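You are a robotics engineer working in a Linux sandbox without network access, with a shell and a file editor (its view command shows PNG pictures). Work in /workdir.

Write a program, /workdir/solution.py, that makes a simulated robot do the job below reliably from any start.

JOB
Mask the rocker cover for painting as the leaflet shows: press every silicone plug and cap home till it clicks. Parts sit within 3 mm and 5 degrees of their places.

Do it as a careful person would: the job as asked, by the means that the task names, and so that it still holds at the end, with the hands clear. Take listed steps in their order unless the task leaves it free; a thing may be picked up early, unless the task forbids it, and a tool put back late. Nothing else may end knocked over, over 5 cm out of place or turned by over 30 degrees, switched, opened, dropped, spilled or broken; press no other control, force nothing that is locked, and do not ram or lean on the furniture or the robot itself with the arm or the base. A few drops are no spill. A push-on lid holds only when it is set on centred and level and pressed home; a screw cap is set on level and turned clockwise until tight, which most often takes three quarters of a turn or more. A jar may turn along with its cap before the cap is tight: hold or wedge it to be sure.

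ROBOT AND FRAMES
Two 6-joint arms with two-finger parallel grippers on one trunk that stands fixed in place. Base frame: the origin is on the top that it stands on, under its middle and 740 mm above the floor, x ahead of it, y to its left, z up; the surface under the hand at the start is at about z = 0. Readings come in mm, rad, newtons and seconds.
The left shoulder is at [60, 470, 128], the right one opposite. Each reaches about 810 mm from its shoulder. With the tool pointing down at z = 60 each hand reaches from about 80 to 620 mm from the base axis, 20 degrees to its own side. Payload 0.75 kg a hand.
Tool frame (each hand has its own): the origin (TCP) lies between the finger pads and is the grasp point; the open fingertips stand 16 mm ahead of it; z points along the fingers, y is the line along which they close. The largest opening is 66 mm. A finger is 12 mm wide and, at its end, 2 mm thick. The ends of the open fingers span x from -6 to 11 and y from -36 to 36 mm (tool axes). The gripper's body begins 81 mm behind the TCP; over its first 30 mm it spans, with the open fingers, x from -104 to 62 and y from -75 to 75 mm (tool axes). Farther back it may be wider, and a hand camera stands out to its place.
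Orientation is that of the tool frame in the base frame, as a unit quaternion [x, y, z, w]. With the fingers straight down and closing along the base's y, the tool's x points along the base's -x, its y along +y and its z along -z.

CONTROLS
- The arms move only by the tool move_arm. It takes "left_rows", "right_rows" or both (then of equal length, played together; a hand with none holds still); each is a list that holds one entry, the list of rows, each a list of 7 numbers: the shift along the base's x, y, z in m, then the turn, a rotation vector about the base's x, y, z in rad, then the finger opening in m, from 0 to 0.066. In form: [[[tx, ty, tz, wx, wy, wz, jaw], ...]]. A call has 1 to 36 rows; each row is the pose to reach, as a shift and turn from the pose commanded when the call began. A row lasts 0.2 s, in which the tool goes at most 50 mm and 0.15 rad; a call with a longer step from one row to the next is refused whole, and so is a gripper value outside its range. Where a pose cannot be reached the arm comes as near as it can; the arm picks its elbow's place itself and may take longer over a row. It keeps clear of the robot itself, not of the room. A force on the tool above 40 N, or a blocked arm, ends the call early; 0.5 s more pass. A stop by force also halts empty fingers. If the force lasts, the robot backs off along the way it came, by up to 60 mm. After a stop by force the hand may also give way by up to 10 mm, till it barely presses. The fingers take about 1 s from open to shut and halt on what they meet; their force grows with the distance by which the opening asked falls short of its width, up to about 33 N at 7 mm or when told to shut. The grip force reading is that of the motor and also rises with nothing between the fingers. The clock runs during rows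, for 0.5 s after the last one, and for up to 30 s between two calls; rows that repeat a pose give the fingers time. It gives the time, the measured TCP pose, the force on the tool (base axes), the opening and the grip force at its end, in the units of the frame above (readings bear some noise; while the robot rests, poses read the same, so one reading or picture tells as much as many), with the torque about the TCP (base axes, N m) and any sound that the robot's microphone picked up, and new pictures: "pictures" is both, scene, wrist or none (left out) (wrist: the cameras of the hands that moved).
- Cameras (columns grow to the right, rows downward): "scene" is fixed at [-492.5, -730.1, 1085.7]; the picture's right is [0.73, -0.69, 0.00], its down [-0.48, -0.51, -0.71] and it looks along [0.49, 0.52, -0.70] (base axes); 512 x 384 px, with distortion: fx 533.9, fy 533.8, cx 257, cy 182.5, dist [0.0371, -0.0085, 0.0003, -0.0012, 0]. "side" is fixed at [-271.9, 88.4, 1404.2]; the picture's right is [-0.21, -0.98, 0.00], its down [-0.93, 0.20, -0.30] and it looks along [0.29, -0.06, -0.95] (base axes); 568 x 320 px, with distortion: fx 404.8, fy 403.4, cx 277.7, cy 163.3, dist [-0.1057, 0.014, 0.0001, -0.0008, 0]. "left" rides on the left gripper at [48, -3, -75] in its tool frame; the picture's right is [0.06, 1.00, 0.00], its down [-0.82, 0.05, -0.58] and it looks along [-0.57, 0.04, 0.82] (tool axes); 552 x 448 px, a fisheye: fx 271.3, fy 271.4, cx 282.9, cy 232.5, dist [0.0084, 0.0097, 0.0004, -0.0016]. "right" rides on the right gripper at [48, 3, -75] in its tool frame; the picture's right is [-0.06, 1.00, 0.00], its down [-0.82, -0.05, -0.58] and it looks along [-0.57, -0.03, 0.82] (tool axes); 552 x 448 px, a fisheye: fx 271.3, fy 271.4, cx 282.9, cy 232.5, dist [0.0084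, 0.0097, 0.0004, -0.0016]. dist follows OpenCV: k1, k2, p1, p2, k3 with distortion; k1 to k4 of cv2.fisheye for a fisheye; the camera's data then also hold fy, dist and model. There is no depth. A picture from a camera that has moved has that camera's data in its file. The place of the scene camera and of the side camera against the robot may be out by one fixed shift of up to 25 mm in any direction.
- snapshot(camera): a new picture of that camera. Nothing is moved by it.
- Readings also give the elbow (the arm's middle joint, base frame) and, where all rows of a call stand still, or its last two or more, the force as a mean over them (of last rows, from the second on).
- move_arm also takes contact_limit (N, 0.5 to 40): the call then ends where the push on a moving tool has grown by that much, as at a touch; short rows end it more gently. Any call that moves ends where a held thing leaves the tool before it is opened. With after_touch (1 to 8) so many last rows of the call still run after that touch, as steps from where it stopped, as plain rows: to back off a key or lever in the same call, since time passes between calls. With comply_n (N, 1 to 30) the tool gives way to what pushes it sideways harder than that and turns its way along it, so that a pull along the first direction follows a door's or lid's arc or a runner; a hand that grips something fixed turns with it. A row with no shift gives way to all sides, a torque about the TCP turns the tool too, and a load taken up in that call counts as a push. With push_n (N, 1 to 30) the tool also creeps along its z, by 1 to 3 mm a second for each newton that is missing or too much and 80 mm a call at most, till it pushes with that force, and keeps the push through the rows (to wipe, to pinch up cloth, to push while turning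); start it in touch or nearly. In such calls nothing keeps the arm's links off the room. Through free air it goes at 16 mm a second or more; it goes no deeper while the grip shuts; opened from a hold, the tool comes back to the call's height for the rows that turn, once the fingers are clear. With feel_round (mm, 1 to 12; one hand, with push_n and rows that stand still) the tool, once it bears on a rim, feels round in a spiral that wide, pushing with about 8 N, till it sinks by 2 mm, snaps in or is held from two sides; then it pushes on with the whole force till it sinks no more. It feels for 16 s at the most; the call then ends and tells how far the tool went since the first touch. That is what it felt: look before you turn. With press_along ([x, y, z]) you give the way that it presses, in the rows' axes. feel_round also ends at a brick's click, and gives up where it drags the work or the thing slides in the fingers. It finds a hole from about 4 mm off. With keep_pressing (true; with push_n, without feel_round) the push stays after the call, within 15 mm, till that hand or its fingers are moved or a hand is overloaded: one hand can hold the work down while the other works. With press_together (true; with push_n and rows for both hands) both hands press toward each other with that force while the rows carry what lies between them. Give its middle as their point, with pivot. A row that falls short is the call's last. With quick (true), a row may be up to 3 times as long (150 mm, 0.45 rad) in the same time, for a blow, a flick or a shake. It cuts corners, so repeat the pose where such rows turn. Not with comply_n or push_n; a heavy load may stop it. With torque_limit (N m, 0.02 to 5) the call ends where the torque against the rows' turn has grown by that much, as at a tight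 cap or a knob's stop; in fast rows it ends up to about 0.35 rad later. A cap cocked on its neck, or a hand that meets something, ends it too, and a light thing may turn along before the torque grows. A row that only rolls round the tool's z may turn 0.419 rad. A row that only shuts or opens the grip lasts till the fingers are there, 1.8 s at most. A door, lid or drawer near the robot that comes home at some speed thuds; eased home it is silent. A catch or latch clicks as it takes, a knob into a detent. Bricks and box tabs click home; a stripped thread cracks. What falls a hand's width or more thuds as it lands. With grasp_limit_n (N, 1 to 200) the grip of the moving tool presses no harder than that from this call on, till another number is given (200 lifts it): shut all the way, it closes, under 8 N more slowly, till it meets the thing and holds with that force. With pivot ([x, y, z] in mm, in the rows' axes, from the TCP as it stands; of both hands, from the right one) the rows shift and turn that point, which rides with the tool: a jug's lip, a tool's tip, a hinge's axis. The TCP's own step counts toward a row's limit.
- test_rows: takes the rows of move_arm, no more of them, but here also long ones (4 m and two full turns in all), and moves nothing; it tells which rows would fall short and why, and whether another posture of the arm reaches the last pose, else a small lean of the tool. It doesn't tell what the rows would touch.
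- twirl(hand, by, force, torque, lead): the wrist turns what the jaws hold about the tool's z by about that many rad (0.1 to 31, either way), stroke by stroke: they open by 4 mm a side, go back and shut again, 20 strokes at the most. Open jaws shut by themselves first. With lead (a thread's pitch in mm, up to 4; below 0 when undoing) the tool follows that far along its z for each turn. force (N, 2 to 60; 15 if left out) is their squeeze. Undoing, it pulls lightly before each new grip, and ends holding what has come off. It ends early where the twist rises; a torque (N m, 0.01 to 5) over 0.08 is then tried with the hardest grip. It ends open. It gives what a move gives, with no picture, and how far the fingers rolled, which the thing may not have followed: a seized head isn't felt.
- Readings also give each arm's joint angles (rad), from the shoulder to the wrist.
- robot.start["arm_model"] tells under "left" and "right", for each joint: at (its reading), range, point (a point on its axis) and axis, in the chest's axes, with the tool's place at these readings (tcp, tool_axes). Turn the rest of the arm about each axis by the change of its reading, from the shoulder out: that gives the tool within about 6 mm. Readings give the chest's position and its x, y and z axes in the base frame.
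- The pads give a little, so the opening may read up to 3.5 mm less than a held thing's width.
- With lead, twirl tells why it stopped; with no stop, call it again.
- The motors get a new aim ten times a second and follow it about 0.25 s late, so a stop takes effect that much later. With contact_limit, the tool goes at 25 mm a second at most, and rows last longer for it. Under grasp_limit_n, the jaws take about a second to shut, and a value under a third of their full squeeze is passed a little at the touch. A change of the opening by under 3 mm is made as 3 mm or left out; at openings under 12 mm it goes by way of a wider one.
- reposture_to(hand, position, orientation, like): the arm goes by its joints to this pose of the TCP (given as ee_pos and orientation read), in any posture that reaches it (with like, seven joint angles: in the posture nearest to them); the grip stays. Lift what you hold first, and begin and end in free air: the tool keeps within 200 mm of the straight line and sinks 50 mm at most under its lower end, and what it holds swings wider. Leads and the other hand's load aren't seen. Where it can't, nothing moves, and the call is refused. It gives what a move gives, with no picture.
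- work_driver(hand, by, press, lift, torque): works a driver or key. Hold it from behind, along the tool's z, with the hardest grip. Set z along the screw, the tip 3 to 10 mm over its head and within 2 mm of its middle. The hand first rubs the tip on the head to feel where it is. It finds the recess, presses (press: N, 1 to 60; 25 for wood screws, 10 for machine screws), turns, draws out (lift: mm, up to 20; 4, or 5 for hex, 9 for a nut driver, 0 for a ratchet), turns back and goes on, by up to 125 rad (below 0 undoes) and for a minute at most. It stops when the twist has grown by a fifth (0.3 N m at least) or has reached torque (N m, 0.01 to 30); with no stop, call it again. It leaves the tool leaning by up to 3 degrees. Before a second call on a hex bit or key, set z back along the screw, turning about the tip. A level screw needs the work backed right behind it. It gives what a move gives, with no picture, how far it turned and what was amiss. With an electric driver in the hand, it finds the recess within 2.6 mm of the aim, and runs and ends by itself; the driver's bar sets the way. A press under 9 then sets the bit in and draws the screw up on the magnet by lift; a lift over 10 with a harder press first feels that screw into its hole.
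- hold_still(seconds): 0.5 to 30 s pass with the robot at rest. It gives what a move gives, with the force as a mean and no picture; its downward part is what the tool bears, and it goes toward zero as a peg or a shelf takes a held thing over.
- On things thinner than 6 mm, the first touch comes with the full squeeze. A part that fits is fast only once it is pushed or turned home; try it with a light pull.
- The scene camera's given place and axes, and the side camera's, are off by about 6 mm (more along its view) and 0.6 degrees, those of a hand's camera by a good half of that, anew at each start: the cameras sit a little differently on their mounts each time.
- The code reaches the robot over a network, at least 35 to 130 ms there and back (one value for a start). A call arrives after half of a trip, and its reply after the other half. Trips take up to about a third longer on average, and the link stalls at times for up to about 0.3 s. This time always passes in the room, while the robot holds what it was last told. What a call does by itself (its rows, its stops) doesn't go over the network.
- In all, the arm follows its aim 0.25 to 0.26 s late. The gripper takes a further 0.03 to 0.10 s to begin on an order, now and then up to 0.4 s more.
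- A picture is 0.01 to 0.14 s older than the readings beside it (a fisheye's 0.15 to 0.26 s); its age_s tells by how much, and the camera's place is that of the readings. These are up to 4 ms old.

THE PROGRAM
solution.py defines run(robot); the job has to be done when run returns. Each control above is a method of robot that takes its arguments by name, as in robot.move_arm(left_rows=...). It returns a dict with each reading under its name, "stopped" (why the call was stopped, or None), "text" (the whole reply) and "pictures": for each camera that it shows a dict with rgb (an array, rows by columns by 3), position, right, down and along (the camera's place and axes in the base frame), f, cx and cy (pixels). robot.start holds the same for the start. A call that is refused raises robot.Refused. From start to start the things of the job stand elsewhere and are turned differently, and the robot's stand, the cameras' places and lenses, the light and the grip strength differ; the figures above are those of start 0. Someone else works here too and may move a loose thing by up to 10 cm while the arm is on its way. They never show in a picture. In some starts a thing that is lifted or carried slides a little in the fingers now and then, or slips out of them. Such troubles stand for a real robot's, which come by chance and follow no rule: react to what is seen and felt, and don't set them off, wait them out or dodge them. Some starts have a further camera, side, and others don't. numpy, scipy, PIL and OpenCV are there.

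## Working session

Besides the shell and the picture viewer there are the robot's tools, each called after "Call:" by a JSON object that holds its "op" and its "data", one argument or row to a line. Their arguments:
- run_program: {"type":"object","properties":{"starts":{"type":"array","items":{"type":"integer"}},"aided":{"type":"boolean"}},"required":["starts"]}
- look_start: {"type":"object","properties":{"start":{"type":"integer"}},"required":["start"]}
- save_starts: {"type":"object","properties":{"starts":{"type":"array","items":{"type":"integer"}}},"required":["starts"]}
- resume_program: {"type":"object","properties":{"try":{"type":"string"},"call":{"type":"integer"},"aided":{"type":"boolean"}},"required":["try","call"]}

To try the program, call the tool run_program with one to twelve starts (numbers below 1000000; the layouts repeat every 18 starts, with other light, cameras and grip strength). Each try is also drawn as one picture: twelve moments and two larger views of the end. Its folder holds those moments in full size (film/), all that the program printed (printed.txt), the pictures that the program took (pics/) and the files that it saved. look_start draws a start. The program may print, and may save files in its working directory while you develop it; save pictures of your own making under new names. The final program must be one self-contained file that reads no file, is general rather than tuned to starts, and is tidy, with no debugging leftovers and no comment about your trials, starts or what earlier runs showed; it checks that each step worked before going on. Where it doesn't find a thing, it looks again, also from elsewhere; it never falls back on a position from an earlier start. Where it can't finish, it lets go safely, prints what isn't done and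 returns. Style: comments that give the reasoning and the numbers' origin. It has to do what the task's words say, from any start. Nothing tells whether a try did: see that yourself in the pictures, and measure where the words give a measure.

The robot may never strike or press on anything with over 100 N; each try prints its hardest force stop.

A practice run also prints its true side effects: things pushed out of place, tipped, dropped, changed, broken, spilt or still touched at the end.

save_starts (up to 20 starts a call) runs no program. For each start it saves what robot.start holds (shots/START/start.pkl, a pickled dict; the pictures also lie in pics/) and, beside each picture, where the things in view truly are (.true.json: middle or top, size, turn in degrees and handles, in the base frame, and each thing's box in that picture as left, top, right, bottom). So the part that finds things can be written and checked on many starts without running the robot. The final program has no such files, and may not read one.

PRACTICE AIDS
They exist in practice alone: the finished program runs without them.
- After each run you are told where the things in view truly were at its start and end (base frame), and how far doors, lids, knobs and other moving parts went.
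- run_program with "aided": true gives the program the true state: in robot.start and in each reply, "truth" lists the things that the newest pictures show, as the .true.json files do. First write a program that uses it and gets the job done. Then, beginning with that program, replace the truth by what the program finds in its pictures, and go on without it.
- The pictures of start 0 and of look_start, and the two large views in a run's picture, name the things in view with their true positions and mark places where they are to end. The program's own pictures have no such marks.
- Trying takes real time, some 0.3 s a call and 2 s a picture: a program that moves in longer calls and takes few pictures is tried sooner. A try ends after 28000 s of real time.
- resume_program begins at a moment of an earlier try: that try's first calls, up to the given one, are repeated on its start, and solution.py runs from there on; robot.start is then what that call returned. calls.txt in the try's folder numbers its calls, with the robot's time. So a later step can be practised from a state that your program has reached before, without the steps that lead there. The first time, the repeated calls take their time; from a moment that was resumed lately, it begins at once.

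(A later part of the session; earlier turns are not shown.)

```bash
cd /workdir; sed -n 20,75p src/c_view.py; cat src/g_things.py src/h_parts.py src/i_look.py
```

```text
    shifted = points + np.multiply.outer(jaw, [[0, 0.5, 0]])
    return shifted, shifted * [1, -1, 1]


class View:
    """A fisheye picture with the pose (R, p) from which it was taken."""

    def __init__(self, picture, th, jaw, gains=1.0):
        self.rgb, self.gains = picture["rgb"], gains
        self.covariance = CALIBRATED
        self.contours = {}
        self.focal = np.array([picture["f"], picture["fy"]])
        self.centre = np.array([picture["cx"], picture["cy"]])
        self.dist = np.r_[np.array(picture["dist"])[::-1], 1.0]
        self.th, self.jaw = th, jaw
        self.R, self.p = np.eye(3), np.zeros(3)
        self.hidden = np.zeros(self.rgb.shape[:2], np.uint8)

    @cached_property
    def smooth(self):
        return cv2.GaussianBlur((self.rgb * self.gains).astype(np.float32), (0, 0), 0.7)

    @cached_property
    def warmth(self):
        """Red less blue, over the brightness; NaN where hidden.  In any light the bench
        has about 0.08 more than the grey and white things, and the boards 0.17."""
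        warmth = (self.smooth[..., 0] - self.smooth[..., 2]) / (self.smooth.sum(2) + 10)
        return np.where(self.hidden, np.nan, np.clip(warmth, -0.1, 0.3)).astype(np.float32)

    @cached_property
    def colours(self):
        """For each pixel, 1 + the number of the kind whose colour it has, else 0.  Orange
        in bright light pales to the boards' saturation, but is far richer in red;
        dark pixels must be more saturated, as grain and shade colour them."""
        hue, saturation, value = cv2.split(cv2.cvtColor(np.maximum(self.smooth, 0), cv2.COLOR_RGB2HSV))
        hue, chroma = (hue + 60) % 360 - 60, saturation * value
        colours = np.zeros(hue.shape, np.uint8)
        for k, kind in enumerate(KINDS):
            low, high, least = kind.hue
            colours[(hue > low) & (hue < high) & (chroma > np.minimum(least * value + 8, 105))] = k + 1
        return colours * (1 - self.hidden)

    def contour(self, kind):
        """Rays to the outlines of this kind's colour, and outward directions at them."""
        if kind not in self.contours:
            mask = cv2.morphologyEx((self.colours == KINDS.index(kind) + 1).astype(np.uint8),
                                    cv2.MORPH_OPEN, np.ones((3, 3), np.uint8))
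            outlines = cv2.findContours(mask, cv2.RETR_EXTERNAL, cv2.CHAIN_APPROX_NONE)[0]
            pixels = np.concatenate([np.zeros((1, 2), int)] + [o[:, 0] for o in outlines])[:30000]
            blurred = cv2.GaussianBlur(mask.astype(np.float32), (0, 0), 1.3)
            normals = -unit(np.stack([cv2.Sobel(blurred, -1, *d)[pixels[:, 1], pixels[:, 0]] for d in ((1, 0), (0, 1))], 1))
            pixels, strength = self.find_edges(pixels + 0.5 * normals, normals, kind.tint, 2.5)
            pixels, normals = pixels[strength > 6], normals[strength > 6]
            rays = self.rays(pixels) @ self.R
            self.contours[kind] = rays, unit(self.rays(pixels + normals) @ self.R - rays)
        return [v @ self.R.T for v in self.contours[kind]]
# ---------------------------------------------------------------------------
# The big things on the bench: their shapes, and how they are found
# ---------------------------------------------------------------------------
def edge_line(a, b, outward, count):
    return np.c_[np.linspace(a, b, count), np.tile(outward, (count, 1))]


def edge_frame(x, y, z):
    """The four upper edges of a plate with these half sizes, short of its corners."""
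    return np.concatenate([edge_line((s * x, 8 - y, z), (s * x, y - 8, z), (s, 0, 0), 7) for s in (-1, 1)]
                          + [edge_line((8 - x, s * y, z), (x - 8, s * y, z), (0, s, 0), 7) for s in (-1, 1)])


class Thing:
    """Something that stands flat on the bench.  `solids` are convex bodies in its own
    frame; `edges` are points of its outline with their outward directions, and
    `contrast` is by how much it is warmer in colour than what lies beyond them."""

    def __init__(self, solids, edges, contrast, xy, plate=True):
        self.shapes, self.edges, self.contrast, self.plate = solids, edges, contrast, plate
        self.p, self.yaw = np.r_[xy, 0.0], 0.0
        self.found = False

    @property
    def R(self):
        return about(2, self.yaw)

    def solids(self):
        return [placed(shape, self.R, self.p) for shape in self.shapes]

    def match(self, views, p, yaw, width):
        """For each pose, how well the outline shows in the views, and how much of it is in sight."""
        points = placed(self.edges[:, :3], about(2, yaw), p)
        outward = self.edges[:, 3:] @ about(2, -yaw)
        score = seen = 0
        for view in views:
            at = points.copy()
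            if self.plate:         # a side that faces the camera ends at the bench
                at[..., 2] *= ((view.p - points) * outward).sum(-1) < 0
            aside = outward * (width + 1.7 * np.linalg.norm(view.p - self.p) / view.focal[0])      # the blur
            inner, outer = (view.sample(view.warmth, view.project(q), np.nan) for q in (at - aside, at + aside))
            fall = np.clip((inner - outer) / self.contrast, -0.5, 1)
            score = score + np.nansum(fall - 0.35, 1)
            seen = seen + np.isfinite(fall).sum(1)
        return score, seen

    def locate(self, views, span, swing):
        """Searches `span` mm and `swing` rad round its last pose, from coarse to fine."""
        radius = np.linalg.norm(self.edges[:, :2], axis=1).max()
        best, span = np.r_[self.p[:2], self.yaw], np.r_[span, swing * radius]
        for step in (9.0, 3.0, 1.0):
            grid = np.meshgrid(*[np.arange(-(s // step), s // step + 1) * step for s in span])
            poses = best + np.stack(grid, -1).reshape(-1, 3) / [1, 1, radius]
            score, seen = self.match(views, poses * [1, 1, 0], poses[:, 2], 0.7 * step)
            best, span = poses[score.argmax()], np.minimum(span, 1.4 * step)
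        self.quality = (score.max(), seen[score.argmax()])
        if score.max() < max(4, 0.15 * seen[score.argmax()]):
            return False
        self.p, self.yaw, self.found = best * [1, 1, 0], best[2], True
        return True


def make_cover():
    solids = [corners(-FLANGE * [1, 1, 0], FLANGE), corners(-DECK * [1, 1, 0], DECK)]
    solids += [circle((*xy, kind.z_mouth), kind.r_fit if kind.cap else kind.r_boss) for kind, xy in PLACES]
    return Thing(solids, edge_frame(*FLANGE), -0.1, (0, 0))


def make_board(half_x, half_y, holders, z_holders, xy):
    """A 12 mm board with rings or pins (x, y, radius) that may hold parts."""
    solids = [corners((-half_x, -half_y, 0), (half_x, half_y, 12))]
    for x, y, r in holders:
        outer, inner = (circle((x, y, z_holders), radius) for radius in (r, r - 2.5))
        # A small part may lie within a wide ring, so that is mapped as a wall.
        solids += [outer] if r < 10 else [np.r_[outer[[k - 1, k]], inner[[k - 1, k]]] for k in range(len(outer))]
    return Thing(solids, edge_frame(half_x, half_y, 12), 0.07, xy)


def make_boards():
    """They are first looked for beside the cover's two ends."""
    rings = [(62, y, 8.5) for y in (-54, -18, 18, 54)] + [(5, 38, 15), (5, -32, 15), (-58, -32, 15), (-58, 38, 19)]
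    pins = [(x, y, r) for x, r in ((55, 2.7), (5, 2.7), (-50, 5.5)) for y in (-27.5, 27.5)]
    return [make_board(90, 75, rings, 19, (0, 280)), make_board(85, 60, pins, 21, (0, -265))]


# The leaflet is an A3 card that leans back on a stand; its origin is the middle of its lower edge.
LEAFLET_FACE = np.array([[0, -210, 0], [0, 210, 0], [134, 210, 265], [134, -210, 265.0]])


def leaflet_steps(x, half_width):
    slope = LEAFLET_FACE[2, 0] / LEAFLET_FACE[2, 2]
    return [corners((x + slope * z, -half_width, 0), (200, half_width, z + 9)) for z in range(0, 265, 9)]


def make_leaflet():
    a, b, c, d = LEAFLET_FACE
    edges = np.concatenate([edge_line(0.97 * a, 0.97 * b, (-1, 0, 0), 15),
                            edge_line(0.95 * a + 0.05 * d, 0.5 * (a + d), (0, -1, 0), 5),
                            edge_line(0.95 * b + 0.05 * c, 0.5 * (b + c), (0, 1, 0), 5)])
    return Thing(leaflet_steps(-3, 218), edges, -0.06, (160, 0), plate=False)


def make_corner(xy):
    """The corner of the room, in which the bench stands."""
    solids = [corners((0, -1400, 0), (200, 200, 2000)), corners((-1000, 0, 0), (200, 200, 2000))]
    edges = np.concatenate([edge_line((0, -250, 0), (0, -30, 0), (-1, 0, 0), 12),
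                            edge_line((-480, 0, 0), (-30, 0, 0), (0, -1, 0), 24)])
    return Thing(solids, edges, -0.05, xy, plate=False)
# ---------------------------------------------------------------------------
# The plugs and caps: found by colour, and measured by their outlines
# ---------------------------------------------------------------------------
@dataclass(eq=False)
class Part:
    kind: Kind
    centre: np.ndarray
    axis: np.ndarray               # from the tip to the top; UP once it is seated
    support: float = 0.0           # the share of its outline that the pictures bore out
    failures: int = 0              # how often it could not be taken
    relaid: int = 0                # how often it was laid down again
    tries: int = 0                 # how often it was brought to a place
    tamps: int = 0                 # how often it was pushed on with the fingertips
    end_seen: bool = False         # whether a close look has told a cap's open end

    def at(self, height):
        """The point on its axis this far from the tip."""
        return self.centre + (height - self.kind.length / 2) * self.axis

    def outline(self):
        kind = self.kind
        ring = circle((0, 0, 0), 1.008, 20)[:, :2] @ np.array(across(self.axis))
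        profile = ((0, kind.r_tip), (kind.length - kind.chamfer, kind.r_top), (kind.length, kind.r_top - kind.chamfer))
        return np.concatenate([self.at(height) + radius * ring for height, radius in profile])

    def distance(self, points):
        """Roughly how far points lie outside it."""
        along = (points - self.centre) @ self.axis
        aside = np.linalg.norm(points - self.centre - along[..., None] * self.axis, axis=-1)
        radius = np.interp(along / self.kind.length, (-0.5, 0.5), (self.kind.r_tip, self.kind.r_top))
        return np.maximum(np.abs(along) - self.kind.length / 2, aside - radius)

    def moved(self, R, p):
        return replace(self, centre=R @ self.centre + p, axis=R @ self.axis)


def at_rest(part, ground, angle=0.07, height=2.5):
    """Pictures leave a part's tilt and height open by a few degrees and a millimetre.  If
    it is that near to standing or lying on level ground, then that is what it does."""
    kind, rise = part.kind, np.arcsin(np.clip(part.axis[2], -1, 1))
    for rest in (np.pi / 2, -np.pi / 2, np.arctan2(kind.r_top - kind.r_tip, kind.length)):
        if abs(rise - rest) < angle:
            part = replace(part, axis=np.r_[unit(part.axis[:2]) * np.cos(rest), np.sin(rest)])
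    above = part.outline()[:, 2].min() - np.median(ground.height(part.outline()))
    return replace(part, centre=part.centre - above * UP) if abs(above) < height else part


def silhouette(outline, eye):
    """The corners of a convex body's outline as seen from the eye, relative to the eye."""
    local = outline - eye
    ahead = unit(local.mean(0))
    flat = local @ np.array(across(ahead)).T / (local @ ahead)[:, None]
    return local[cv2.convexHull(flat.astype(np.float32), returnPoints=False)[:, 0]]


def outline_errors(part, outline, eye, rays, outward):
    """How far (mm) each ray passes outside the part, the direction in which it does,
    the point of the part that it grazes, and whether the two outlines run alike there."""
    a = silhouette(outline, eye)
    b = np.roll(a, -1, 0)
    normals = unit(np.cross(a, b))
    normals *= -np.sign(normals @ (part.centre - eye))[:, None]
    side = (rays @ normals.T).argmax(1)
    a, b, normals = a[side], b[side], normals[side]
    off_a, off_b = (v - rays * (v * rays).sum(1)[:, None] for v in (a, b))
    t = (off_a * (off_a - off_b)).sum(1) / (((off_a - off_b) ** 2).sum(1) + 1e-9)
    grazed = a + np.clip(t, 0, 1)[:, None] * (b - a)
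    errors = (rays * normals).sum(1) * np.linalg.norm(grazed, axis=1)
    return errors, normals, grazed + eye, (outward * normals).sum(1) > 0.75


def fit_part(guess, views, reach=6.0, spread=(20.0, 1.0), steps=8):
    """Moves the guess onto the outlines in the views; `reach` is how far off it may be,
    and `spread` (mm, rad) how firmly it is held to.  Each view may be a little off, too.
    Errors inward count least, as whatever hides a part makes its outline smaller."""
    part = replace(guess)
    size = np.hypot(part.kind.length / 2, part.kind.r_top) + 1.5 * reach
    data = []
    for view in views:
        rays, outward = view.contour(part.kind)
        near = rays @ unit(part.centre - view.p) > np.cos(size / np.linalg.norm(part.centre - view.p))
        data.append((rays[near], outward[near], np.linalg.norm(part.centre - view.p) / view.focal[0]))
    x = np.zeros(6 + 3 * len(views))
    prior = np.linalg.inv(block_diag(np.diag(np.repeat(spread, 3) ** 2), *[view.doubt(part.centre) for view in views]))
    matched = np.zeros(len(views))
    for scale in np.geomspace(reach, 0.4, steps):
        normal, pull, outline = prior.copy(), prior @ x, part.outline()
        for k, (view, (rays, outward, pixel)) in enumerate(zip(views, data)):
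            if len(rays) > 5:
                own = 6 + 3 * k + np.arange(3)
                errors, normals, grazed, alike = outline_errors(part, outline, view.p + x[own], rays, outward)
                width = max(scale, 0.6 * pixel) * np.where(errors < 0, 0.7, 1.0)
                weight = alike / (1 + (errors / width) ** 2) ** 2 / (pixel + 0.5 * scale) ** 2
                jac = np.c_[-normals, np.cross(normals, grazed - part.centre), normals]
                columns = np.r_[np.arange(6), own]
                normal[np.ix_(columns, columns)] += jac.T @ (jac * weight[:, None])
                pull[columns] += jac.T @ (weight * errors)
                matched[k] = (alike * np.exp(-(errors / (0.9 * pixel + 0.2)) ** 2)).sum() * 1.1 * pixel
        normal[3:6, 3:6] += 1e4 * np.outer(part.axis, part.axis)       # its roll is of no account
        step = -np.linalg.solve(normal, pull)
        x += step
        part.centre, part.axis = part.centre + step[:3], turn(step[3:6]) @ part.axis
    part.covariance = np.linalg.inv(normal)[:6, :6]
    lengths = np.array([visible_outline(part, view) for view in views])
    part.supports = np.minimum(1, matched / (lengths + 8))
    part.support = np.minimum(matched, lengths).sum() / (lengths.sum() + 8)
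    return part


def visible_outline(part, view):
    """The length in mm of the part's outline that no finger hides."""
    a = silhouette(part.outline(), view.p)
    b = np.roll(a, -1, 0)
    points = (a + np.array([0.15, 0.5, 0.85])[:, None, None] * (b - a)).reshape(-1, 3)
    shown = view.shows(points + view.p).reshape(3, -1).mean(0)
    return (shown * np.linalg.norm(np.cross(unit(a), b), axis=1)).sum()


def end_in_view(cap, view):
    """Whether the end of a cap that faces the camera is the open one; None if it can't be
    told.  The closed end is a face that is even to 10 %.  The open one is uneven, or,
    seen from straight ahead, under half as bright within its rim as on it."""
    sign = np.sign(cap.axis @ (view.p - cap.centre))
    end = cap.centre + sign * cap.kind.length / 2 * cap.axis
    ring = circle((0, 0, 0), cap.kind.r_top, 16)[:, :2] @ np.array(across(cap.axis))
    rings = end + np.array([0.15, 0.35, 0.55, 0.62, 0.72, 0.82])[:, None, None] * ring
    if not view.shows(rings[2]).all():
        return None
    values = view.sample(view.smooth, view.project(rings))[..., np.argmax(cap.kind.tint)]
    darkness = np.percentile(values[:2], 25) / np.percentile(values[3:].max(0), 25)
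    unevenness = values[:3].std() / values[:3].mean()
    LOG_END(cap, view, sign, darkness, unevenness)
    if darkness < 0.55 or unevenness > 0.2:
        return True
    return False if darkness > 0.7 and unevenness < 0.13 else None


def strangers(view, known, around, radius):
    """The area (mm2) of coloured patches near a point that no known part accounts for."""
    mask = np.zeros_like(view.hidden)
    for part in known:
        if np.linalg.norm(part.centre - around) < radius + 90:
            view.paint(mask, silhouette(part.outline(), view.p)[::2] + view.p)
    mask = (view.colours > 0) & (cv2.dilate(mask, np.ones((13, 13), np.uint8)) == 0)
    rows, cols = np.nonzero(cv2.morphologyEx(mask.astype(np.uint8), cv2.MORPH_OPEN, np.ones((5, 5), np.uint8)))
    near = np.linalg.norm(view.on_plane(np.c_[cols, rows], around[2]) - around, axis=1) < radius
    return near.sum() * (np.linalg.norm(view.p - around) / view.focal[0]) ** 2


def coloured_cells(kind, views, ground, around, radius):
    """Cells of 3 mm, at resting height above the ground, that show this kind's colour
    in some view; and for each view, whether it speaks for or against each cell.
    It says nothing of a cell behind a finger, another part or the ground."""
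    label = KINDS.index(kind) + 1
    cells = [np.array([around + 5 * UP]) / 3]
    for view in views:
        rows, cols = np.nonzero(view.colours[::2, ::2] == label)
        rays = view.rays(2.0 * np.c_[cols, rows])
        rays = rays[rays[:, 2] < -0.2]
        points = view.p + rays * ((np.arange(3, 85, 3.0)[:, None] - view.p[2]) / rays[:, 2])[..., None]
        above = points[..., 2] - ground.height(points)
        near = np.linalg.norm((points - around)[..., :2], axis=-1) < radius
        cells.append(np.round(points[near & (above > 0) & (above < 38)] / 3))
    cells = 3 * np.unique(np.concatenate(cells), axis=0)[:30000]
    colours = np.array([view.sample(view.colours, view.project(cells)) for view in views])
    clear = np.array([view.shows(cells) & in_sight(ground, view.p, cells) for view in views])
    return cells, colours == label, (colours == 0) & clear


def find_parts(kind, views, ground, around, radius, known=()):
    """The parts of one kind, other than the known ones, within `radius` mm of a point."""
    every, votes, against = coloured_cells(kind, views, ground, around, radius)
    axes = np.r_[circle((0, 0, 0), 1.0, 8), [UP, -UP]]

    def explain(part):
        for view, vote in zip(views, votes):
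            mask = np.zeros_like(view.hidden)
            view.paint(mask, silhouette(part.outline(), view.p)[::2] + view.p)
            vote &= view.sample(cv2.dilate(mask, np.ones((7, 7), np.uint8)), view.project(every)) == 0

    parts = []
    for part in known:
        if part.kind is kind:
            explain(part)
    for _ in range(2 * len(kind.places) + 4):
        cells = every[(votes.sum(0) >= 2) & (votes.sum(0) >= 2.3 * against.sum(0))]
        if len(cells) < 12:
            break
        tree = cKDTree(cells)
        densest = cells[tree.query_ball_point(cells, kind.length / 2, return_length=True).argmax()]
        lump = cells[tree.query_ball_point(densest, 0.75 * kind.length)]
        middle = lump.mean(0)
        showing = sorted((v for v in views if v.shows(middle[None])[0]), key=lambda v: np.linalg.norm(v.p - middle))[:6]
        # A lump may be two parts that touch, so its sides are tried as well as its middle.
        spreads, directions = np.linalg.eigh(np.cov(lump.T) if len(lump) > 3 else np.eye(3))
        seeds = [middle] + [middle + s * np.sqrt(spreads[k]) * directions[:, k] for k in (2, 1) for s in (-1, 1)]
        best = Part(kind, middle, UP)
        for seed in seeds if len(showing) >= 2 else ():
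            fits = [fit_part(Part(kind, seed, axis), showing[:4], 8.0) for axis in axes]
            fit = max(fits, key=lambda f: f.support)
            fits = [fit_part(Part(kind, fit.centre, s * fit.axis), showing, 3.0) for s in (1, -1)]
            best = max(fits + [best], key=lambda f: f.support)
            if best.support > 0.68:
                break
        apart = all(part.distance(best.centre) > 0.5 * kind.r_tip for part in [*known, *parts])
        LOG_FIND(best, len(lump), apart)
        if best.support > 0.42 and apart and best.outline()[:, 2].min() > -5:
            parts.append(best)
            explain(best)
        votes[:, np.linalg.norm(every - densest, axis=1) < 0.3 * kind.length] = False
    return parts
# ---------------------------------------------------------------------------
# Choosing where to look from
# ---------------------------------------------------------------------------
def in_sight(terrain, eyes, targets):
    """For each eye and target, whether the line between them clears what stands about."""
    rays = unit(eyes[..., None, :] - targets)
    points = targets[:, None] + rays[..., None, :] * np.array([8, 15, 25, 40, 60, 85, 120.0])[:, None]
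    return terrain.gap(points, 0) > 0


def viewpoints(arm, terrain, targets, nearest, farthest, random):
    """Clear postures in which the hand's camera faces the targets.  Returns them,
    the camera's places, and which targets each has in the part of the picture that
    the open fingers leave free: a band before their tips, and the gap between them."""
    n = 3000
    R = hand_axes(random.uniform(-np.pi, np.pi, n), random.uniform(-0.7, 1.1, n))
    ray = unit(np.c_[-np.tan(random.uniform(0.05, 0.6, n)), random.uniform(-0.25, 0.25, n), np.ones(n)])
    eyes = targets[random.integers(len(targets), size=n)] - apply(R, ray) * random.uniform(nearest, farthest, (n, 1))
    th = arm.calibration.angles(R, eyes - R @ arm.calibration.mount[1])
    good = np.flatnonzero(strain(arm, th) < 0.6)
    good = good[terrain.travel_gap(arm, th[good]) > 0]
    local = unit(targets - eyes[good, None]) @ R[good]
    bearing, aside = np.arctan2(-local[..., 0], local[..., 2]), np.abs(local[..., 1])
    return th[good], eyes[good], (bearing > -0.1) & np.where(bearing < 0.38, aside < 0.62, (bearing < 0.9) & (aside < 0.24))


def sight_information(eyes, targets, shown):
    """What a picture tells about each target's place: much across the line of sight
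    and nothing along it, falling with the square of the distance (1 at 200 mm)."""
    rays = eyes[..., None, :] - targets
    weight = shown * 200.0 ** 2 / (rays ** 2).sum(-1)
    rays = unit(rays)
    return weight[..., None, None] * (np.eye(3) - rays[..., :, None] * rays[..., None, :])


def steep_enough(eyes, targets):
    """From under 35 degrees, parts hide one another; the worth of a view rises up to 55."""
    return np.clip((unit(eyes[..., None, :] - targets)[..., 2] - 0.55) / 0.27, 0, 1)
```

```bash
cd /workdir; cat src/j_grip.py src/k_job.py
```

```text
# ---------------------------------------------------------------------------
# Choosing how to take a part, and how to stand over a place.  A part is pinched
# across its top end.  Its slant in the fingers is also the hand's lean when it is
# seated, so a lying part is taken with a lean one way and seated with one the other.
# ---------------------------------------------------------------------------
LEANS = np.radians(np.arange(-45, 61, 5.0))        # beyond these the hand meets the bench
HEADINGS = np.radians(np.arange(0, 360, 8.0))
LET_GO = 8.0                                       # mm by which the jaws open beyond a part
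REACH = 720.0                                      # from the shoulder to the bench, with the hand leaning
HANDOVER = 2.0                                     # the cost of laying a part down for the other arm


@dataclass
class Room:
    """Two maps: of what must not be touched, and of that together with the loose parts."""
    firm: Terrain
    cluttered: Terrain

    def awkwardness(self, arm, R, p, narrow, wide):
        """The cost of tool poses in which the jaws go between two openings: about 1 for each
        thing that is tight, more if a loose part gets nudged, infinite for one that won't do."""
        th = arm.calibration.angles(R, p)
        cost = strain(arm, th) + np.minimum(0.3 * strain(arm, arm.calibration.angles(R, p + 60 * UP)), 1.5)
        cost += 2 * np.nan_to_num(np.maximum(0, (1.35 - th[:, 2]) / 0.5)) ** 2      # stretched, it is less exact
        narrow, wide = np.broadcast_arrays(narrow, wide, cost)[:2]
        ok = np.flatnonzero(np.isfinite(cost))
        hand = np.minimum(self.cluttered.hand_gap(R[ok], p[ok]), self.cluttered.forearm_gap(arm, th[ok]))
        cost[ok] += np.where(hand > 4, np.maximum(0, 1.4 - hand / 10), np.inf)
        ok = np.flatnonzero(np.isfinite(cost))
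        R, p, narrow, wide = R[ok], p[ok], narrow[ok], wide[ok]
        firm = np.minimum(self.firm.finger_gap(R, p, wide, 1), self.firm.finger_gap(R, p, narrow, 0))
        tight, nudge = (np.clip(-self.cluttered.finger_gap(R, p, wide, margin), 0, 8) / 8 for margin in (3, 1))
        own = np.minimum.reduce([own_gap(arm, th[ok], points)
                                 for points in (HAND_POINTS[::3], *both_fingers(FINGER_POINTS[::5], wide))])
        cost[ok] += np.where((firm > 0) & (own > 0), 0.7 * tight + 4 * np.sqrt(nudge) + np.maximum(0, 1 - own / 6), np.inf)
        return cost


def pinches(part, daring):
    """Ways to shut the fingers on a part: the line of closing, the point between the pads,
    the width to be spanned, a cost, and whether it can be seated from that hold.  A `daring` of 1
    gives less sure ones, for a part that lies against a board's edge or among holders,
    and one of 2 also tips the hand sideways, for a part close by the arm's foot."""
    kind, axis = part.kind, part.axis
    level = unit(np.cross(UP, axis) + [1e-9, 0, 0])
    around = circle((0, 0, 0), 1.0, 12 if daring == 1 else 24)[:, :2] @ np.array([level, np.cross(axis, level)])
    around = around[np.abs(around[:, 2]) < (0.55 if daring == 2 else 0.2)]
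    depths, offsets = (((6, 9), (0,)), ((5, 9, 13, 17), (-2, 0, 2)), ((5, 9, 14), (-1.5, 1.5)))[daring]
    for y, depth, offset in itertools.product(around, depths, offsets):
        radius = np.interp(depth - 6, (0, kind.length), (kind.r_top, kind.r_tip))
        cost = 0.02 * depth + 0.2 * abs(offset) + abs(y[2])
        yield y, part.at(kind.length - depth) + offset * y, 2 * radius, cost, depth < 10
    if daring and abs(axis[2]) < 0.3:        # end to end, or across its diagonal
        slopes, offsets = ((-0.25, 0.25), (-4.5, -2, 2, 4.5)) if daring == 2 else ((0,), (-7, -5, -2.5, 0, 2.5, 5, 7))
        for yaw, sign, slope, offset in itertools.product((-0.4, -0.2, 0, 0.2, 0.4), (-1, 1), slopes, offsets):
            y = unit(sign * about(2, yaw) @ np.cross(level, UP) + slope * UP)
            middle = np.r_[part.centre[:2], min(part.at(0)[2], part.at(kind.length)[2]) + 1] + offset * np.cross(y, UP)
            yield y, middle, np.ptp(part.outline() @ y), 0.3 + abs(yaw) + abs(slope) + 0.04 * offset ** 2, False


def grasps(arm, part, room, daring=0):
    """Ways to take a part: their costs, tool poses and openings, and the part's slant
    in the fingers, which is NaN if it can only be laid down again from that hold."""
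    y, centre, width, cost, seatable = (np.repeat(column, 2 * len(LEANS), 0) for column in zip(*pinches(part, daring)))
    clear = np.resize(np.repeat((4.5, 2.5), len(LEANS)), len(y))      # room beside the part, each side
    x = unit(np.cross(y, UP))
    R = np.stack([x, y, np.cross(x, y)], -1) @ hand_axes(0.0, np.resize(LEANS, len(y)))
    p, jaw = centre - R @ PAD, np.minimum(width + 2 * clear, JAW_OPEN)
    # Where the fingertips would meet the ground, they take the part higher up.
    lift = np.maximum(0, 0.6 - np.minimum(room.firm.finger_gap(R, p, jaw, 1), room.firm.finger_gap(R, p, width - 4, 0)))
    upward = np.cross(x, y)
    p = p + upward * (lift / upward[:, 2])[:, None]
    ok = ((centre[:, None] - placed(FINGER_POINTS, R, p)) * upward[:, None]).sum(-1).max(1) > 2.0
    cost = cost + daring + 0.2 * lift + 0.2 * (4.5 - clear)
    cost[~ok] = np.inf
    cost[ok] += room.awkwardness(arm, R[ok], p[ok], width[ok] - 4, jaw[ok])
    slant = np.where(seatable, np.arctan2(-R[..., 0] @ part.axis, -R[..., 2] @ part.axis), np.nan)
    found = cost, R, p, jaw, slant
    if daring == 2 or cost.min() < 1.5 + 2 * daring:
        return found
    return [np.concatenate(pair) for pair in zip(found, grasps(arm, part, room, daring + 1))]


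def hold_of(part, R, p):
    """The part in the frame of the tool."""
    return part.moved(R.T, -R.T @ p)


def seatings(arm, hold, home, room):
    """Costs and tool poses, for all headings, that put a held part's tip at `home`, upright."""
    x = unit(np.cross([0, 1, 0], hold.axis))
    upright = np.array([x, np.cross(hold.axis, x), hold.axis])
    R = about(2, HEADINGS) @ upright
    p = home - R @ hold.at(0)
    return room.awkwardness(arm, R, p, 2 * hold.kind.r_top - 4, 2 * hold.kind.r_top + LET_GO), R, p


def seating_costs(arm, kind, home, room):
    """For each of the LEANS as slant, the cost of the best heading.  Upright pushes are the
    stiffest, and a tip on the camera's side of the fingers is best seen."""
    costs = []
    for slant in LEANS:
        axis = np.array([-np.sin(slant), 0, -np.cos(slant)])
        hold = Part(kind, PAD - (kind.length / 2 - 7) * axis, axis)
        best = np.sort(seatings(arm, hold, home, room)[0])[:4]
        costs.append(np.minimum(best, best[0] + 1.5).mean() + 0.8 * (slant - 0.3) ** 2)
    return np.minimum(costs, 99)


def cost_at(slant, costs):
    return np.nan_to_num(np.interp(slant, LEANS, costs, left=99, right=99), nan=99)


def resting_leans(kind, axes):
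    """For parts held with these axes (tool frame): how far from lying at rest each would
    be (rad) at each lean that the bench allows.  A plug lies with its wide end higher."""
    rise = np.arcsin(np.clip(axes @ hand_axes(0.0, LEANS[1:-1])[:, 2].T, -1, 1))
    return np.abs(rise - np.arctan2(kind.r_top - kind.r_tip, kind.length))


def layings(arm, taker, hold, room, random):
    """Costs and tool poses that lay a held part on a bare spot of the bench within the taker's reach."""
    spots = random.uniform((-190, -430, 0), (260, 430, 0), (30000, 3))
    for reacher in (arm, taker):
        spots = spots[np.linalg.norm(spots - reacher.calibration.shoulder(), axis=1) < REACH - 100]
    spots = spots[room.cluttered.height(spots, 40) == 0][:1200]
    off_rest = resting_leans(hold.kind, hold.axis)
    lean = random.choice(np.flatnonzero(off_rest < off_rest.min() + 0.1), len(spots))
    R = hand_axes(random.choice(HEADINGS, len(spots)), LEANS[1:-1][lean])
    p = spots - R @ hold.centre
    p[:, 2] -= placed(np.r_[hold.outline(), FINGER_POINTS], R, p)[..., 2].min(1) - 1.0
    width = np.ptp(hold.outline()[:, 1])
    return room.awkwardness(arm, R, p, width - 4, width + LET_GO) + 3 * off_rest[lean], R, p


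def watch_postures(watcher, terrain, screens, R, p, target, holder_eye, random):
    """Postures in which the other hand's camera sees a part that is held in the pose (R, p),
    and their merits.  It should look across the line of sight of the holder's own camera."""
    th, eyes, shown = viewpoints(watcher, terrain, target[None], 130, 290, random)
    rays, distance = unit(eyes - target), np.linalg.norm(eyes - target, axis=1)
    hand = placed(np.concatenate([HAND_POINTS, *both_fingers(FINGER_POINTS, 20.0)]), R, p) - target
    along = rays @ hand.T
    aside = np.sqrt(np.maximum((hand ** 2).sum(1) - along ** 2, 0)) + 99 * (along < 25)
    free = np.clip(aside.min(1) / 30, 0, 1) * shown[:, 0] * in_sight(screens, eyes, target[None])[:, 0]
    crosswise = np.abs(np.cross(unit(rays * [1, 1, 0]), unit((holder_eye - target) * [1, 1, 0]))[:, 2])
    # From 20 to 45 degrees up, both a part's tilt and the rims of the bores show well.
    elevation = 1 - 2 * np.maximum(0, np.abs(rays[:, 2] - 0.52) - 0.17)
    return th, 3 * free * (0.45 + 0.55 * crosswise) * elevation * (180 / np.maximum(distance, 180))
# ---------------------------------------------------------------------------
# The job
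# ---------------------------------------------------------------------------
class Trouble(Exception):
    """A step did not go as planned; the caller may try another way."""


class Defeat(Exception):
    """The job cannot be finished."""


SURPRISES = (Trouble, ValueError, cv2.error)       # a fit to a poor picture may come out singular


class Workshop:
    """The robot together with what it knows of the bench.  The world frame is the
    one that the cover had when it was first seen."""

    def __init__(self, robot):
        self.robot = robot
        self.arms = [Arm(robot, side) for side in ("left", "right")]
        self.random = np.random.default_rng(1)
        self.cover, self.boards, self.leaflet = make_cover(), make_boards(), make_leaflet()
        self.corner = None
        self.loose = []            # parts that lie about
        self.filled = {}           # the part on each place that has one
        self.views = []            # the pictures of the first look round
        self.surveyed = False
        self.missed_at = {}        # for each kind, where a part of it was last seen and then not
        self.to_check = []         # spots at which things may have changed

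    def other(self, arm):
        return self.arms[arm is self.arms[0]]

    def nearest_arm(self, point):
        return min(self.arms, key=lambda arm: np.linalg.norm(arm.calibration.shoulder() - point))

    # -- the map ------------------------------------------------------------
    def fixed_solids(self):
        solids = self.cover.solids() + self.corner.solids()
        for board in self.boards:
            solids += board.solids() if board.found else []
        if self.leaflet.found:
            solids += self.leaflet.solids()
        else:                      # it may stand anywhere behind the cover
            solids += [step + [FLANGE[0], 0, 0] for step in leaflet_steps(0, 340)]
        shoulders = [arm.calibration.shoulder() * [1, 1, 0] for arm in self.arms]
        for foot in shoulders:     # plate, waist and shoulder
            solids += [circle(foot + z * UP, r) for r, z in ((103, 22), (76, 80), (60, 175))]
        mast = np.mean([foot - arm.linkage.shoulder * [1, 1, 0] for foot, arm in zip(shoulders, self.arms)], 0)
        return solids + [circle(mast + 90 * UP, 50), circle(mast + [-10, 0, 900], 32)]

    def terrain(self, arm, parts=None, postures=None):
        """The map for one arm's moves, with these loose parts and the other arm in these postures."""
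        other = self.other(arm)
        solids = self.fixed_solids()
        for th in [other.th] if postures is None else postures:
            solids += arm_solids(other, th)
        if not self.surveyed:      # a part upright on a board is 44 mm high
            solids.append(corners((-300, -500, 0), (300, 500, 46)))
        parts = [*(self.loose if parts is None else parts), *self.filled.values()]
        return Terrain(solids + [part.outline() for part in parts])

    def room(self, arm, without=None):
        """The maps for planning, with the other arm out of the way."""
        parked = [self.other(arm).linkage.angles(*self.home(self.other(arm)))]
        clutter = [part for part in self.loose if part is not without]
        return Room(self.terrain(arm, [], parked), self.terrain(arm, clutter, parked))

    # -- moving and looking -------------------------------------------------
    def travel(self, arm, goal, terrain=None, **options):
        terrain, home = terrain or self.terrain(arm), arm.linkage.angles(*self.home(arm))
        legs = [route(arm, terrain, arm.th, goal)]
        if legs[0] is None:
            legs = [route(arm, terrain, arm.th, home), route(arm, terrain, home, goal)]
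        if any(leg is None for leg in legs):
            arm.setbacks.append(goal)
            raise Trouble(f"no clear way for the {arm.side} arm")
        arm.move(np.concatenate(legs), **options)

    def rise(self, arm):
        """Straight up, till the arm is free to travel."""
        terrain = self.terrain(arm)
        for _ in range(3):
            if terrain.travel_gap(arm, arm.th) > -4:
                return
            R, p = arm.pose()
            way = way_up(arm, terrain, R, p)
            if way is None:
                return arm.move(arm.line(R, p + np.clip(130 - p[2], 0, 80) * UP), step=12)
            arm.move(way, step=12)

    def home(self, arm):
        """High, before its own shoulder: there the arm is clear of everything."""
        return hand_axes(0.0, 0.0), np.array([280, 0.9 * arm.linkage.shoulder[1], 280])

    def park(self, arm):
        goal = arm.linkage.angles(*self.home(arm))
        if np.abs(goal - arm.th).max() > 0.1:
            self.travel(arm, goal, hold=0)

    def view(self, arm):
        """The arm's picture from where it now rests."""
        picture = arm.reply["pictures"].pop(arm.side, None) or self.robot.snapshot(camera=arm.side)["pictures"][arm.side]
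        view = View(picture, arm.th, arm.jaw, arm.gains)
        view.arm = arm
        view.hide_fingers(arm.calibration.mount)
        view.R, view.p = arm.calibration.camera(arm.th)
        LOG_VIEW(view)
        return view

    def go_to_best(self, arm, candidates, merit, terrain):
        """Goes to the best of these postures that can be reached, and takes a picture."""
        arm.jaw_aim = JAW_OPEN
        merit = merit - 0.05 * np.abs(candidates - arm.th).max(1) - 0.1 * strain(arm, candidates)
        for k in np.argsort(-merit)[:6]:
            path = route(arm, terrain, arm.th, candidates[k])
            if path is not None:
                return arm.move(path, picture=True)
        raise Trouble(f"the {arm.side} camera cannot get a view")

    def look(self, arm, candidates, merit, terrain):
        self.go_to_best(arm, candidates, merit, terrain)
        return self.view(arm)

    # -- getting started ----------------------------------------------------
    def persist(self, action, *arguments):
        for _ in range(4):
            try:
                return action(*arguments)
            except SURPRISES as surprise:
                print(f"Trying again: {surprise}.")
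        raise Defeat("the arms cannot get a look round the bench")

    def raise_arms(self):
        start = self.robot.start
        for arm in self.arms[::-1]:
            picture = start["pictures"][arm.side]
            R, p = arm.linkage.pose(arm.th)
            stated = Rotation.from_matrix(np.stack([picture[k] for k in ("right", "down", "along")], 1)).as_matrix()
            views = [View(picture, arm.th, arm.jaw)]
            R_home, p_home = self.home(arm)
            t = np.linspace(0, 1, 8)[1:, None]
            arm.move(arm.linkage.angles(turn(t * turn_between(R_home, R)) @ R, p + t * (p_home - p)), picture=True)
            views.append(View(arm.reply["pictures"][arm.side], arm.th, arm.jaw))
            arm.calibration.mount = fit_mount(views, R.T @ stated, R.T @ (picture["position"] - p))
            arm.home_view = self.view(arm)
            arm.gains = arm.home_view.gains = white_balance(arm.home_view)
            self.views.append(arm.home_view)

    def find_cover(self):
        """Looks down from high up, short of where the leaflet could be, till the cover shows."""
        arm = self.arms[0]
        for x, y, heading in ((245, 100, -0.7), (230, 60, -0.3), (265, 130, -1.2), (250, 20, 0.0),
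                              (250, 200, -1.0), (260, 120, 0.0), (220, 150, -1.6), (270, 60, -0.9)):
            arm.move([arm.linkage.angles(hand_axes(heading, 0.0), np.array([x, y, 210.0]))], picture=True)
            view = self.view(arm)
            covariance = track_cover(view, self.cover, self.filled) if search_cover(view) else None
            if covariance is not None:
                arm.calibration.add(view.th, view.R, view.p, covariance)
                self.other(arm).calibration.stand_with(arm.calibration)
                self.views.append(view)
                self.cover.found = True
                # Till it has been seen, the side wall is taken to touch the left arm's foot.
                self.corner = make_corner((400, arm.calibration.shoulder()[1] + 110))
                arm.wall_y = self.corner.p[1]
                return
        raise Trouble("the rocker cover is not to be seen")

    def find_corner(self, arm):
        view = arm.home_view
        view.R, view.p = arm.calibration.camera(view.th)
        self.corner.locate([view], (90, 120), 0)
        arm.wall_y = self.corner.p[1]

    def learn_from(self, view):
        calibration = view.arm.calibration
        if len(calibration.sightings) < 3:
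            search_cover(view)
        covariance = track_cover(view, self.cover, self.filled)
        if covariance is not None:
            calibration.add(view.th, view.R, view.p, covariance)
        self.views.append(view)

    def calibrate(self, arm):
        """Looks at the cover in postures as unlike one another as can be."""
        terrain = self.terrain(arm)
        marks = np.array([(*xy, kind.z_mouth + 1) for kind, xy in PLACES])
        tried = [arm.th]
        while len(arm.calibration.sightings) < 6:
            if len(tried) > 14:
                raise Trouble(f"the {arm.side} camera does not make out the cover")
            th, eyes, shown = viewpoints(arm, terrain, marks, 170, 240, self.random)
            steep = unit(eyes - marks.mean(0))[:, 2]
            unlike = np.linalg.norm((th[:, None] - tried) * [1, 1.5, 1.5, 1, 1, 0.5], axis=-1).min(1)
            # The first views, with the arm's errors still unknown, must show all bores from above.
            boldness = 0.1 if len(arm.calibration.sightings) < 2 else 0.7
            merit = 1.5 * np.minimum(shown.mean(1), 0.9 - 0.4 * boldness) + np.minimum(steep, 1 - 0.3 * boldness)
            self.learn_from(self.look(arm, th, merit + boldness * np.minimum(unlike, 1), terrain))
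            tried.append(arm.th)

    def survey(self, arm, targets, count, nearest=190, farthest=270, known=()):
        """Takes pictures, each from where it adds most to what is known of the targets."""
        terrain = self.terrain(arm)
        screens = Terrain(self.fixed_solids())

        def worth(eyes, shown):
            return sight_information(eyes, targets, shown * in_sight(screens, eyes, targets) * steep_enough(eyes, targets))

        views = list(known)
        for _ in range(count):
            so_far = 0.03 * np.eye(3) + sum(worth(view.p, view.shows(targets)) for view in views)
            th, eyes, shown = viewpoints(arm, terrain, targets, nearest, farthest, self.random)
            views.append(self.look(arm, th, np.linalg.slogdet(so_far + worth(eyes, shown))[1].mean(1), terrain))
        return views[len(known):]

    def locate(self, thing, views, span, swing):
        """Finds a big thing in those views that show most of where it last was."""
        outline = placed(thing.edges[:, :3], thing.R, thing.p)
        views = sorted(views, key=lambda v: -v.shows(outline).sum() / np.sqrt(np.linalg.norm(v.p - thing.p)))
        return thing.locate(views[:8], span, swing)

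    def find_cover_again(self, arm):
        """Looks for the cover within the 10 cm by which it may have been moved."""
        R, p = self.cover.R, self.cover.p
        outline = placed(self.cover.edges[:, :3] * [1.4, 1.2, 1], R, p) + 50 * UP
        self.cover.locate(self.survey(arm, outline, 3, 220, 300), (110, 110), 0.5)
        self.cover.found = True
        swing = self.cover.R @ R.T
        self.filled = {place: part.moved(swing, self.cover.p - swing @ p) for place, part in self.filled.items()}
        LOG_NOTE("cover", self.cover.p, self.cover.yaw, self.cover.quality)

    def take_stock(self, views, around, radius):
        """Brings the list of loose parts up to date within `radius` mm of a point."""
        for part in list(self.loose):
            showing = [view for view in views if view.shows(part.outline()).mean() > 0.6]
            if np.linalg.norm((part.centre - around)[:2]) < radius and len(showing) >= 2:
                self.loose.remove(part)
                fit = fit_part(part, showing, 3.0)
                if fit.support > 0.55:
                    self.loose.append(fit)
                else:
                    self.missed_at[part.kind] = part.centre
        # The leaflet shows parts in their colours, so it is walled off.
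        ground = Terrain(self.fixed_solids() + [solid + 500 * UP for solid in self.leaflet.solids()])
        for kind in KINDS:
            if any((kind, xy) not in self.filled for xy in kind.places):
                self.loose += find_parts(kind, views, ground, around, radius, [*self.loose, *self.filled.values()])
        self.loose = [at_rest(part, ground) for part in self.loose]

    def start(self):
        """Calibrates both arms on the cover, and maps the bench on both sides of it."""
        self.raise_arms()
        self.persist(self.find_cover)
        sides = []
        for arm, side in zip(self.arms, (1, -1)):
            self.persist(self.calibrate, arm)
            if side > 0:
                self.find_corner(arm)
            cells = np.array([(x, side * y, 15.0) for x in range(-130, 171, 30) for y in range(180, 441, 30)])
            sides.append((self.persist(self.survey, arm, cells, 7), cells.mean(0)))
            for view in sides[-1][0]:
                self.learn_from(view)
            self.persist(self.park, arm)
        for view in self.views:
            view.R, view.p = view.arm.calibration.camera(view.th)
            view.covariance = CALIBRATED
        for board in self.boards:
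            self.locate(board, self.views, (40, 40), 0.3)
        self.locate(self.leaflet, self.views, (70, 150), 0.3)
        self.find_corner(self.arms[0])
        for views, middle in sides:
            self.take_stock(views, middle, 300)
        self.surveyed = True
```

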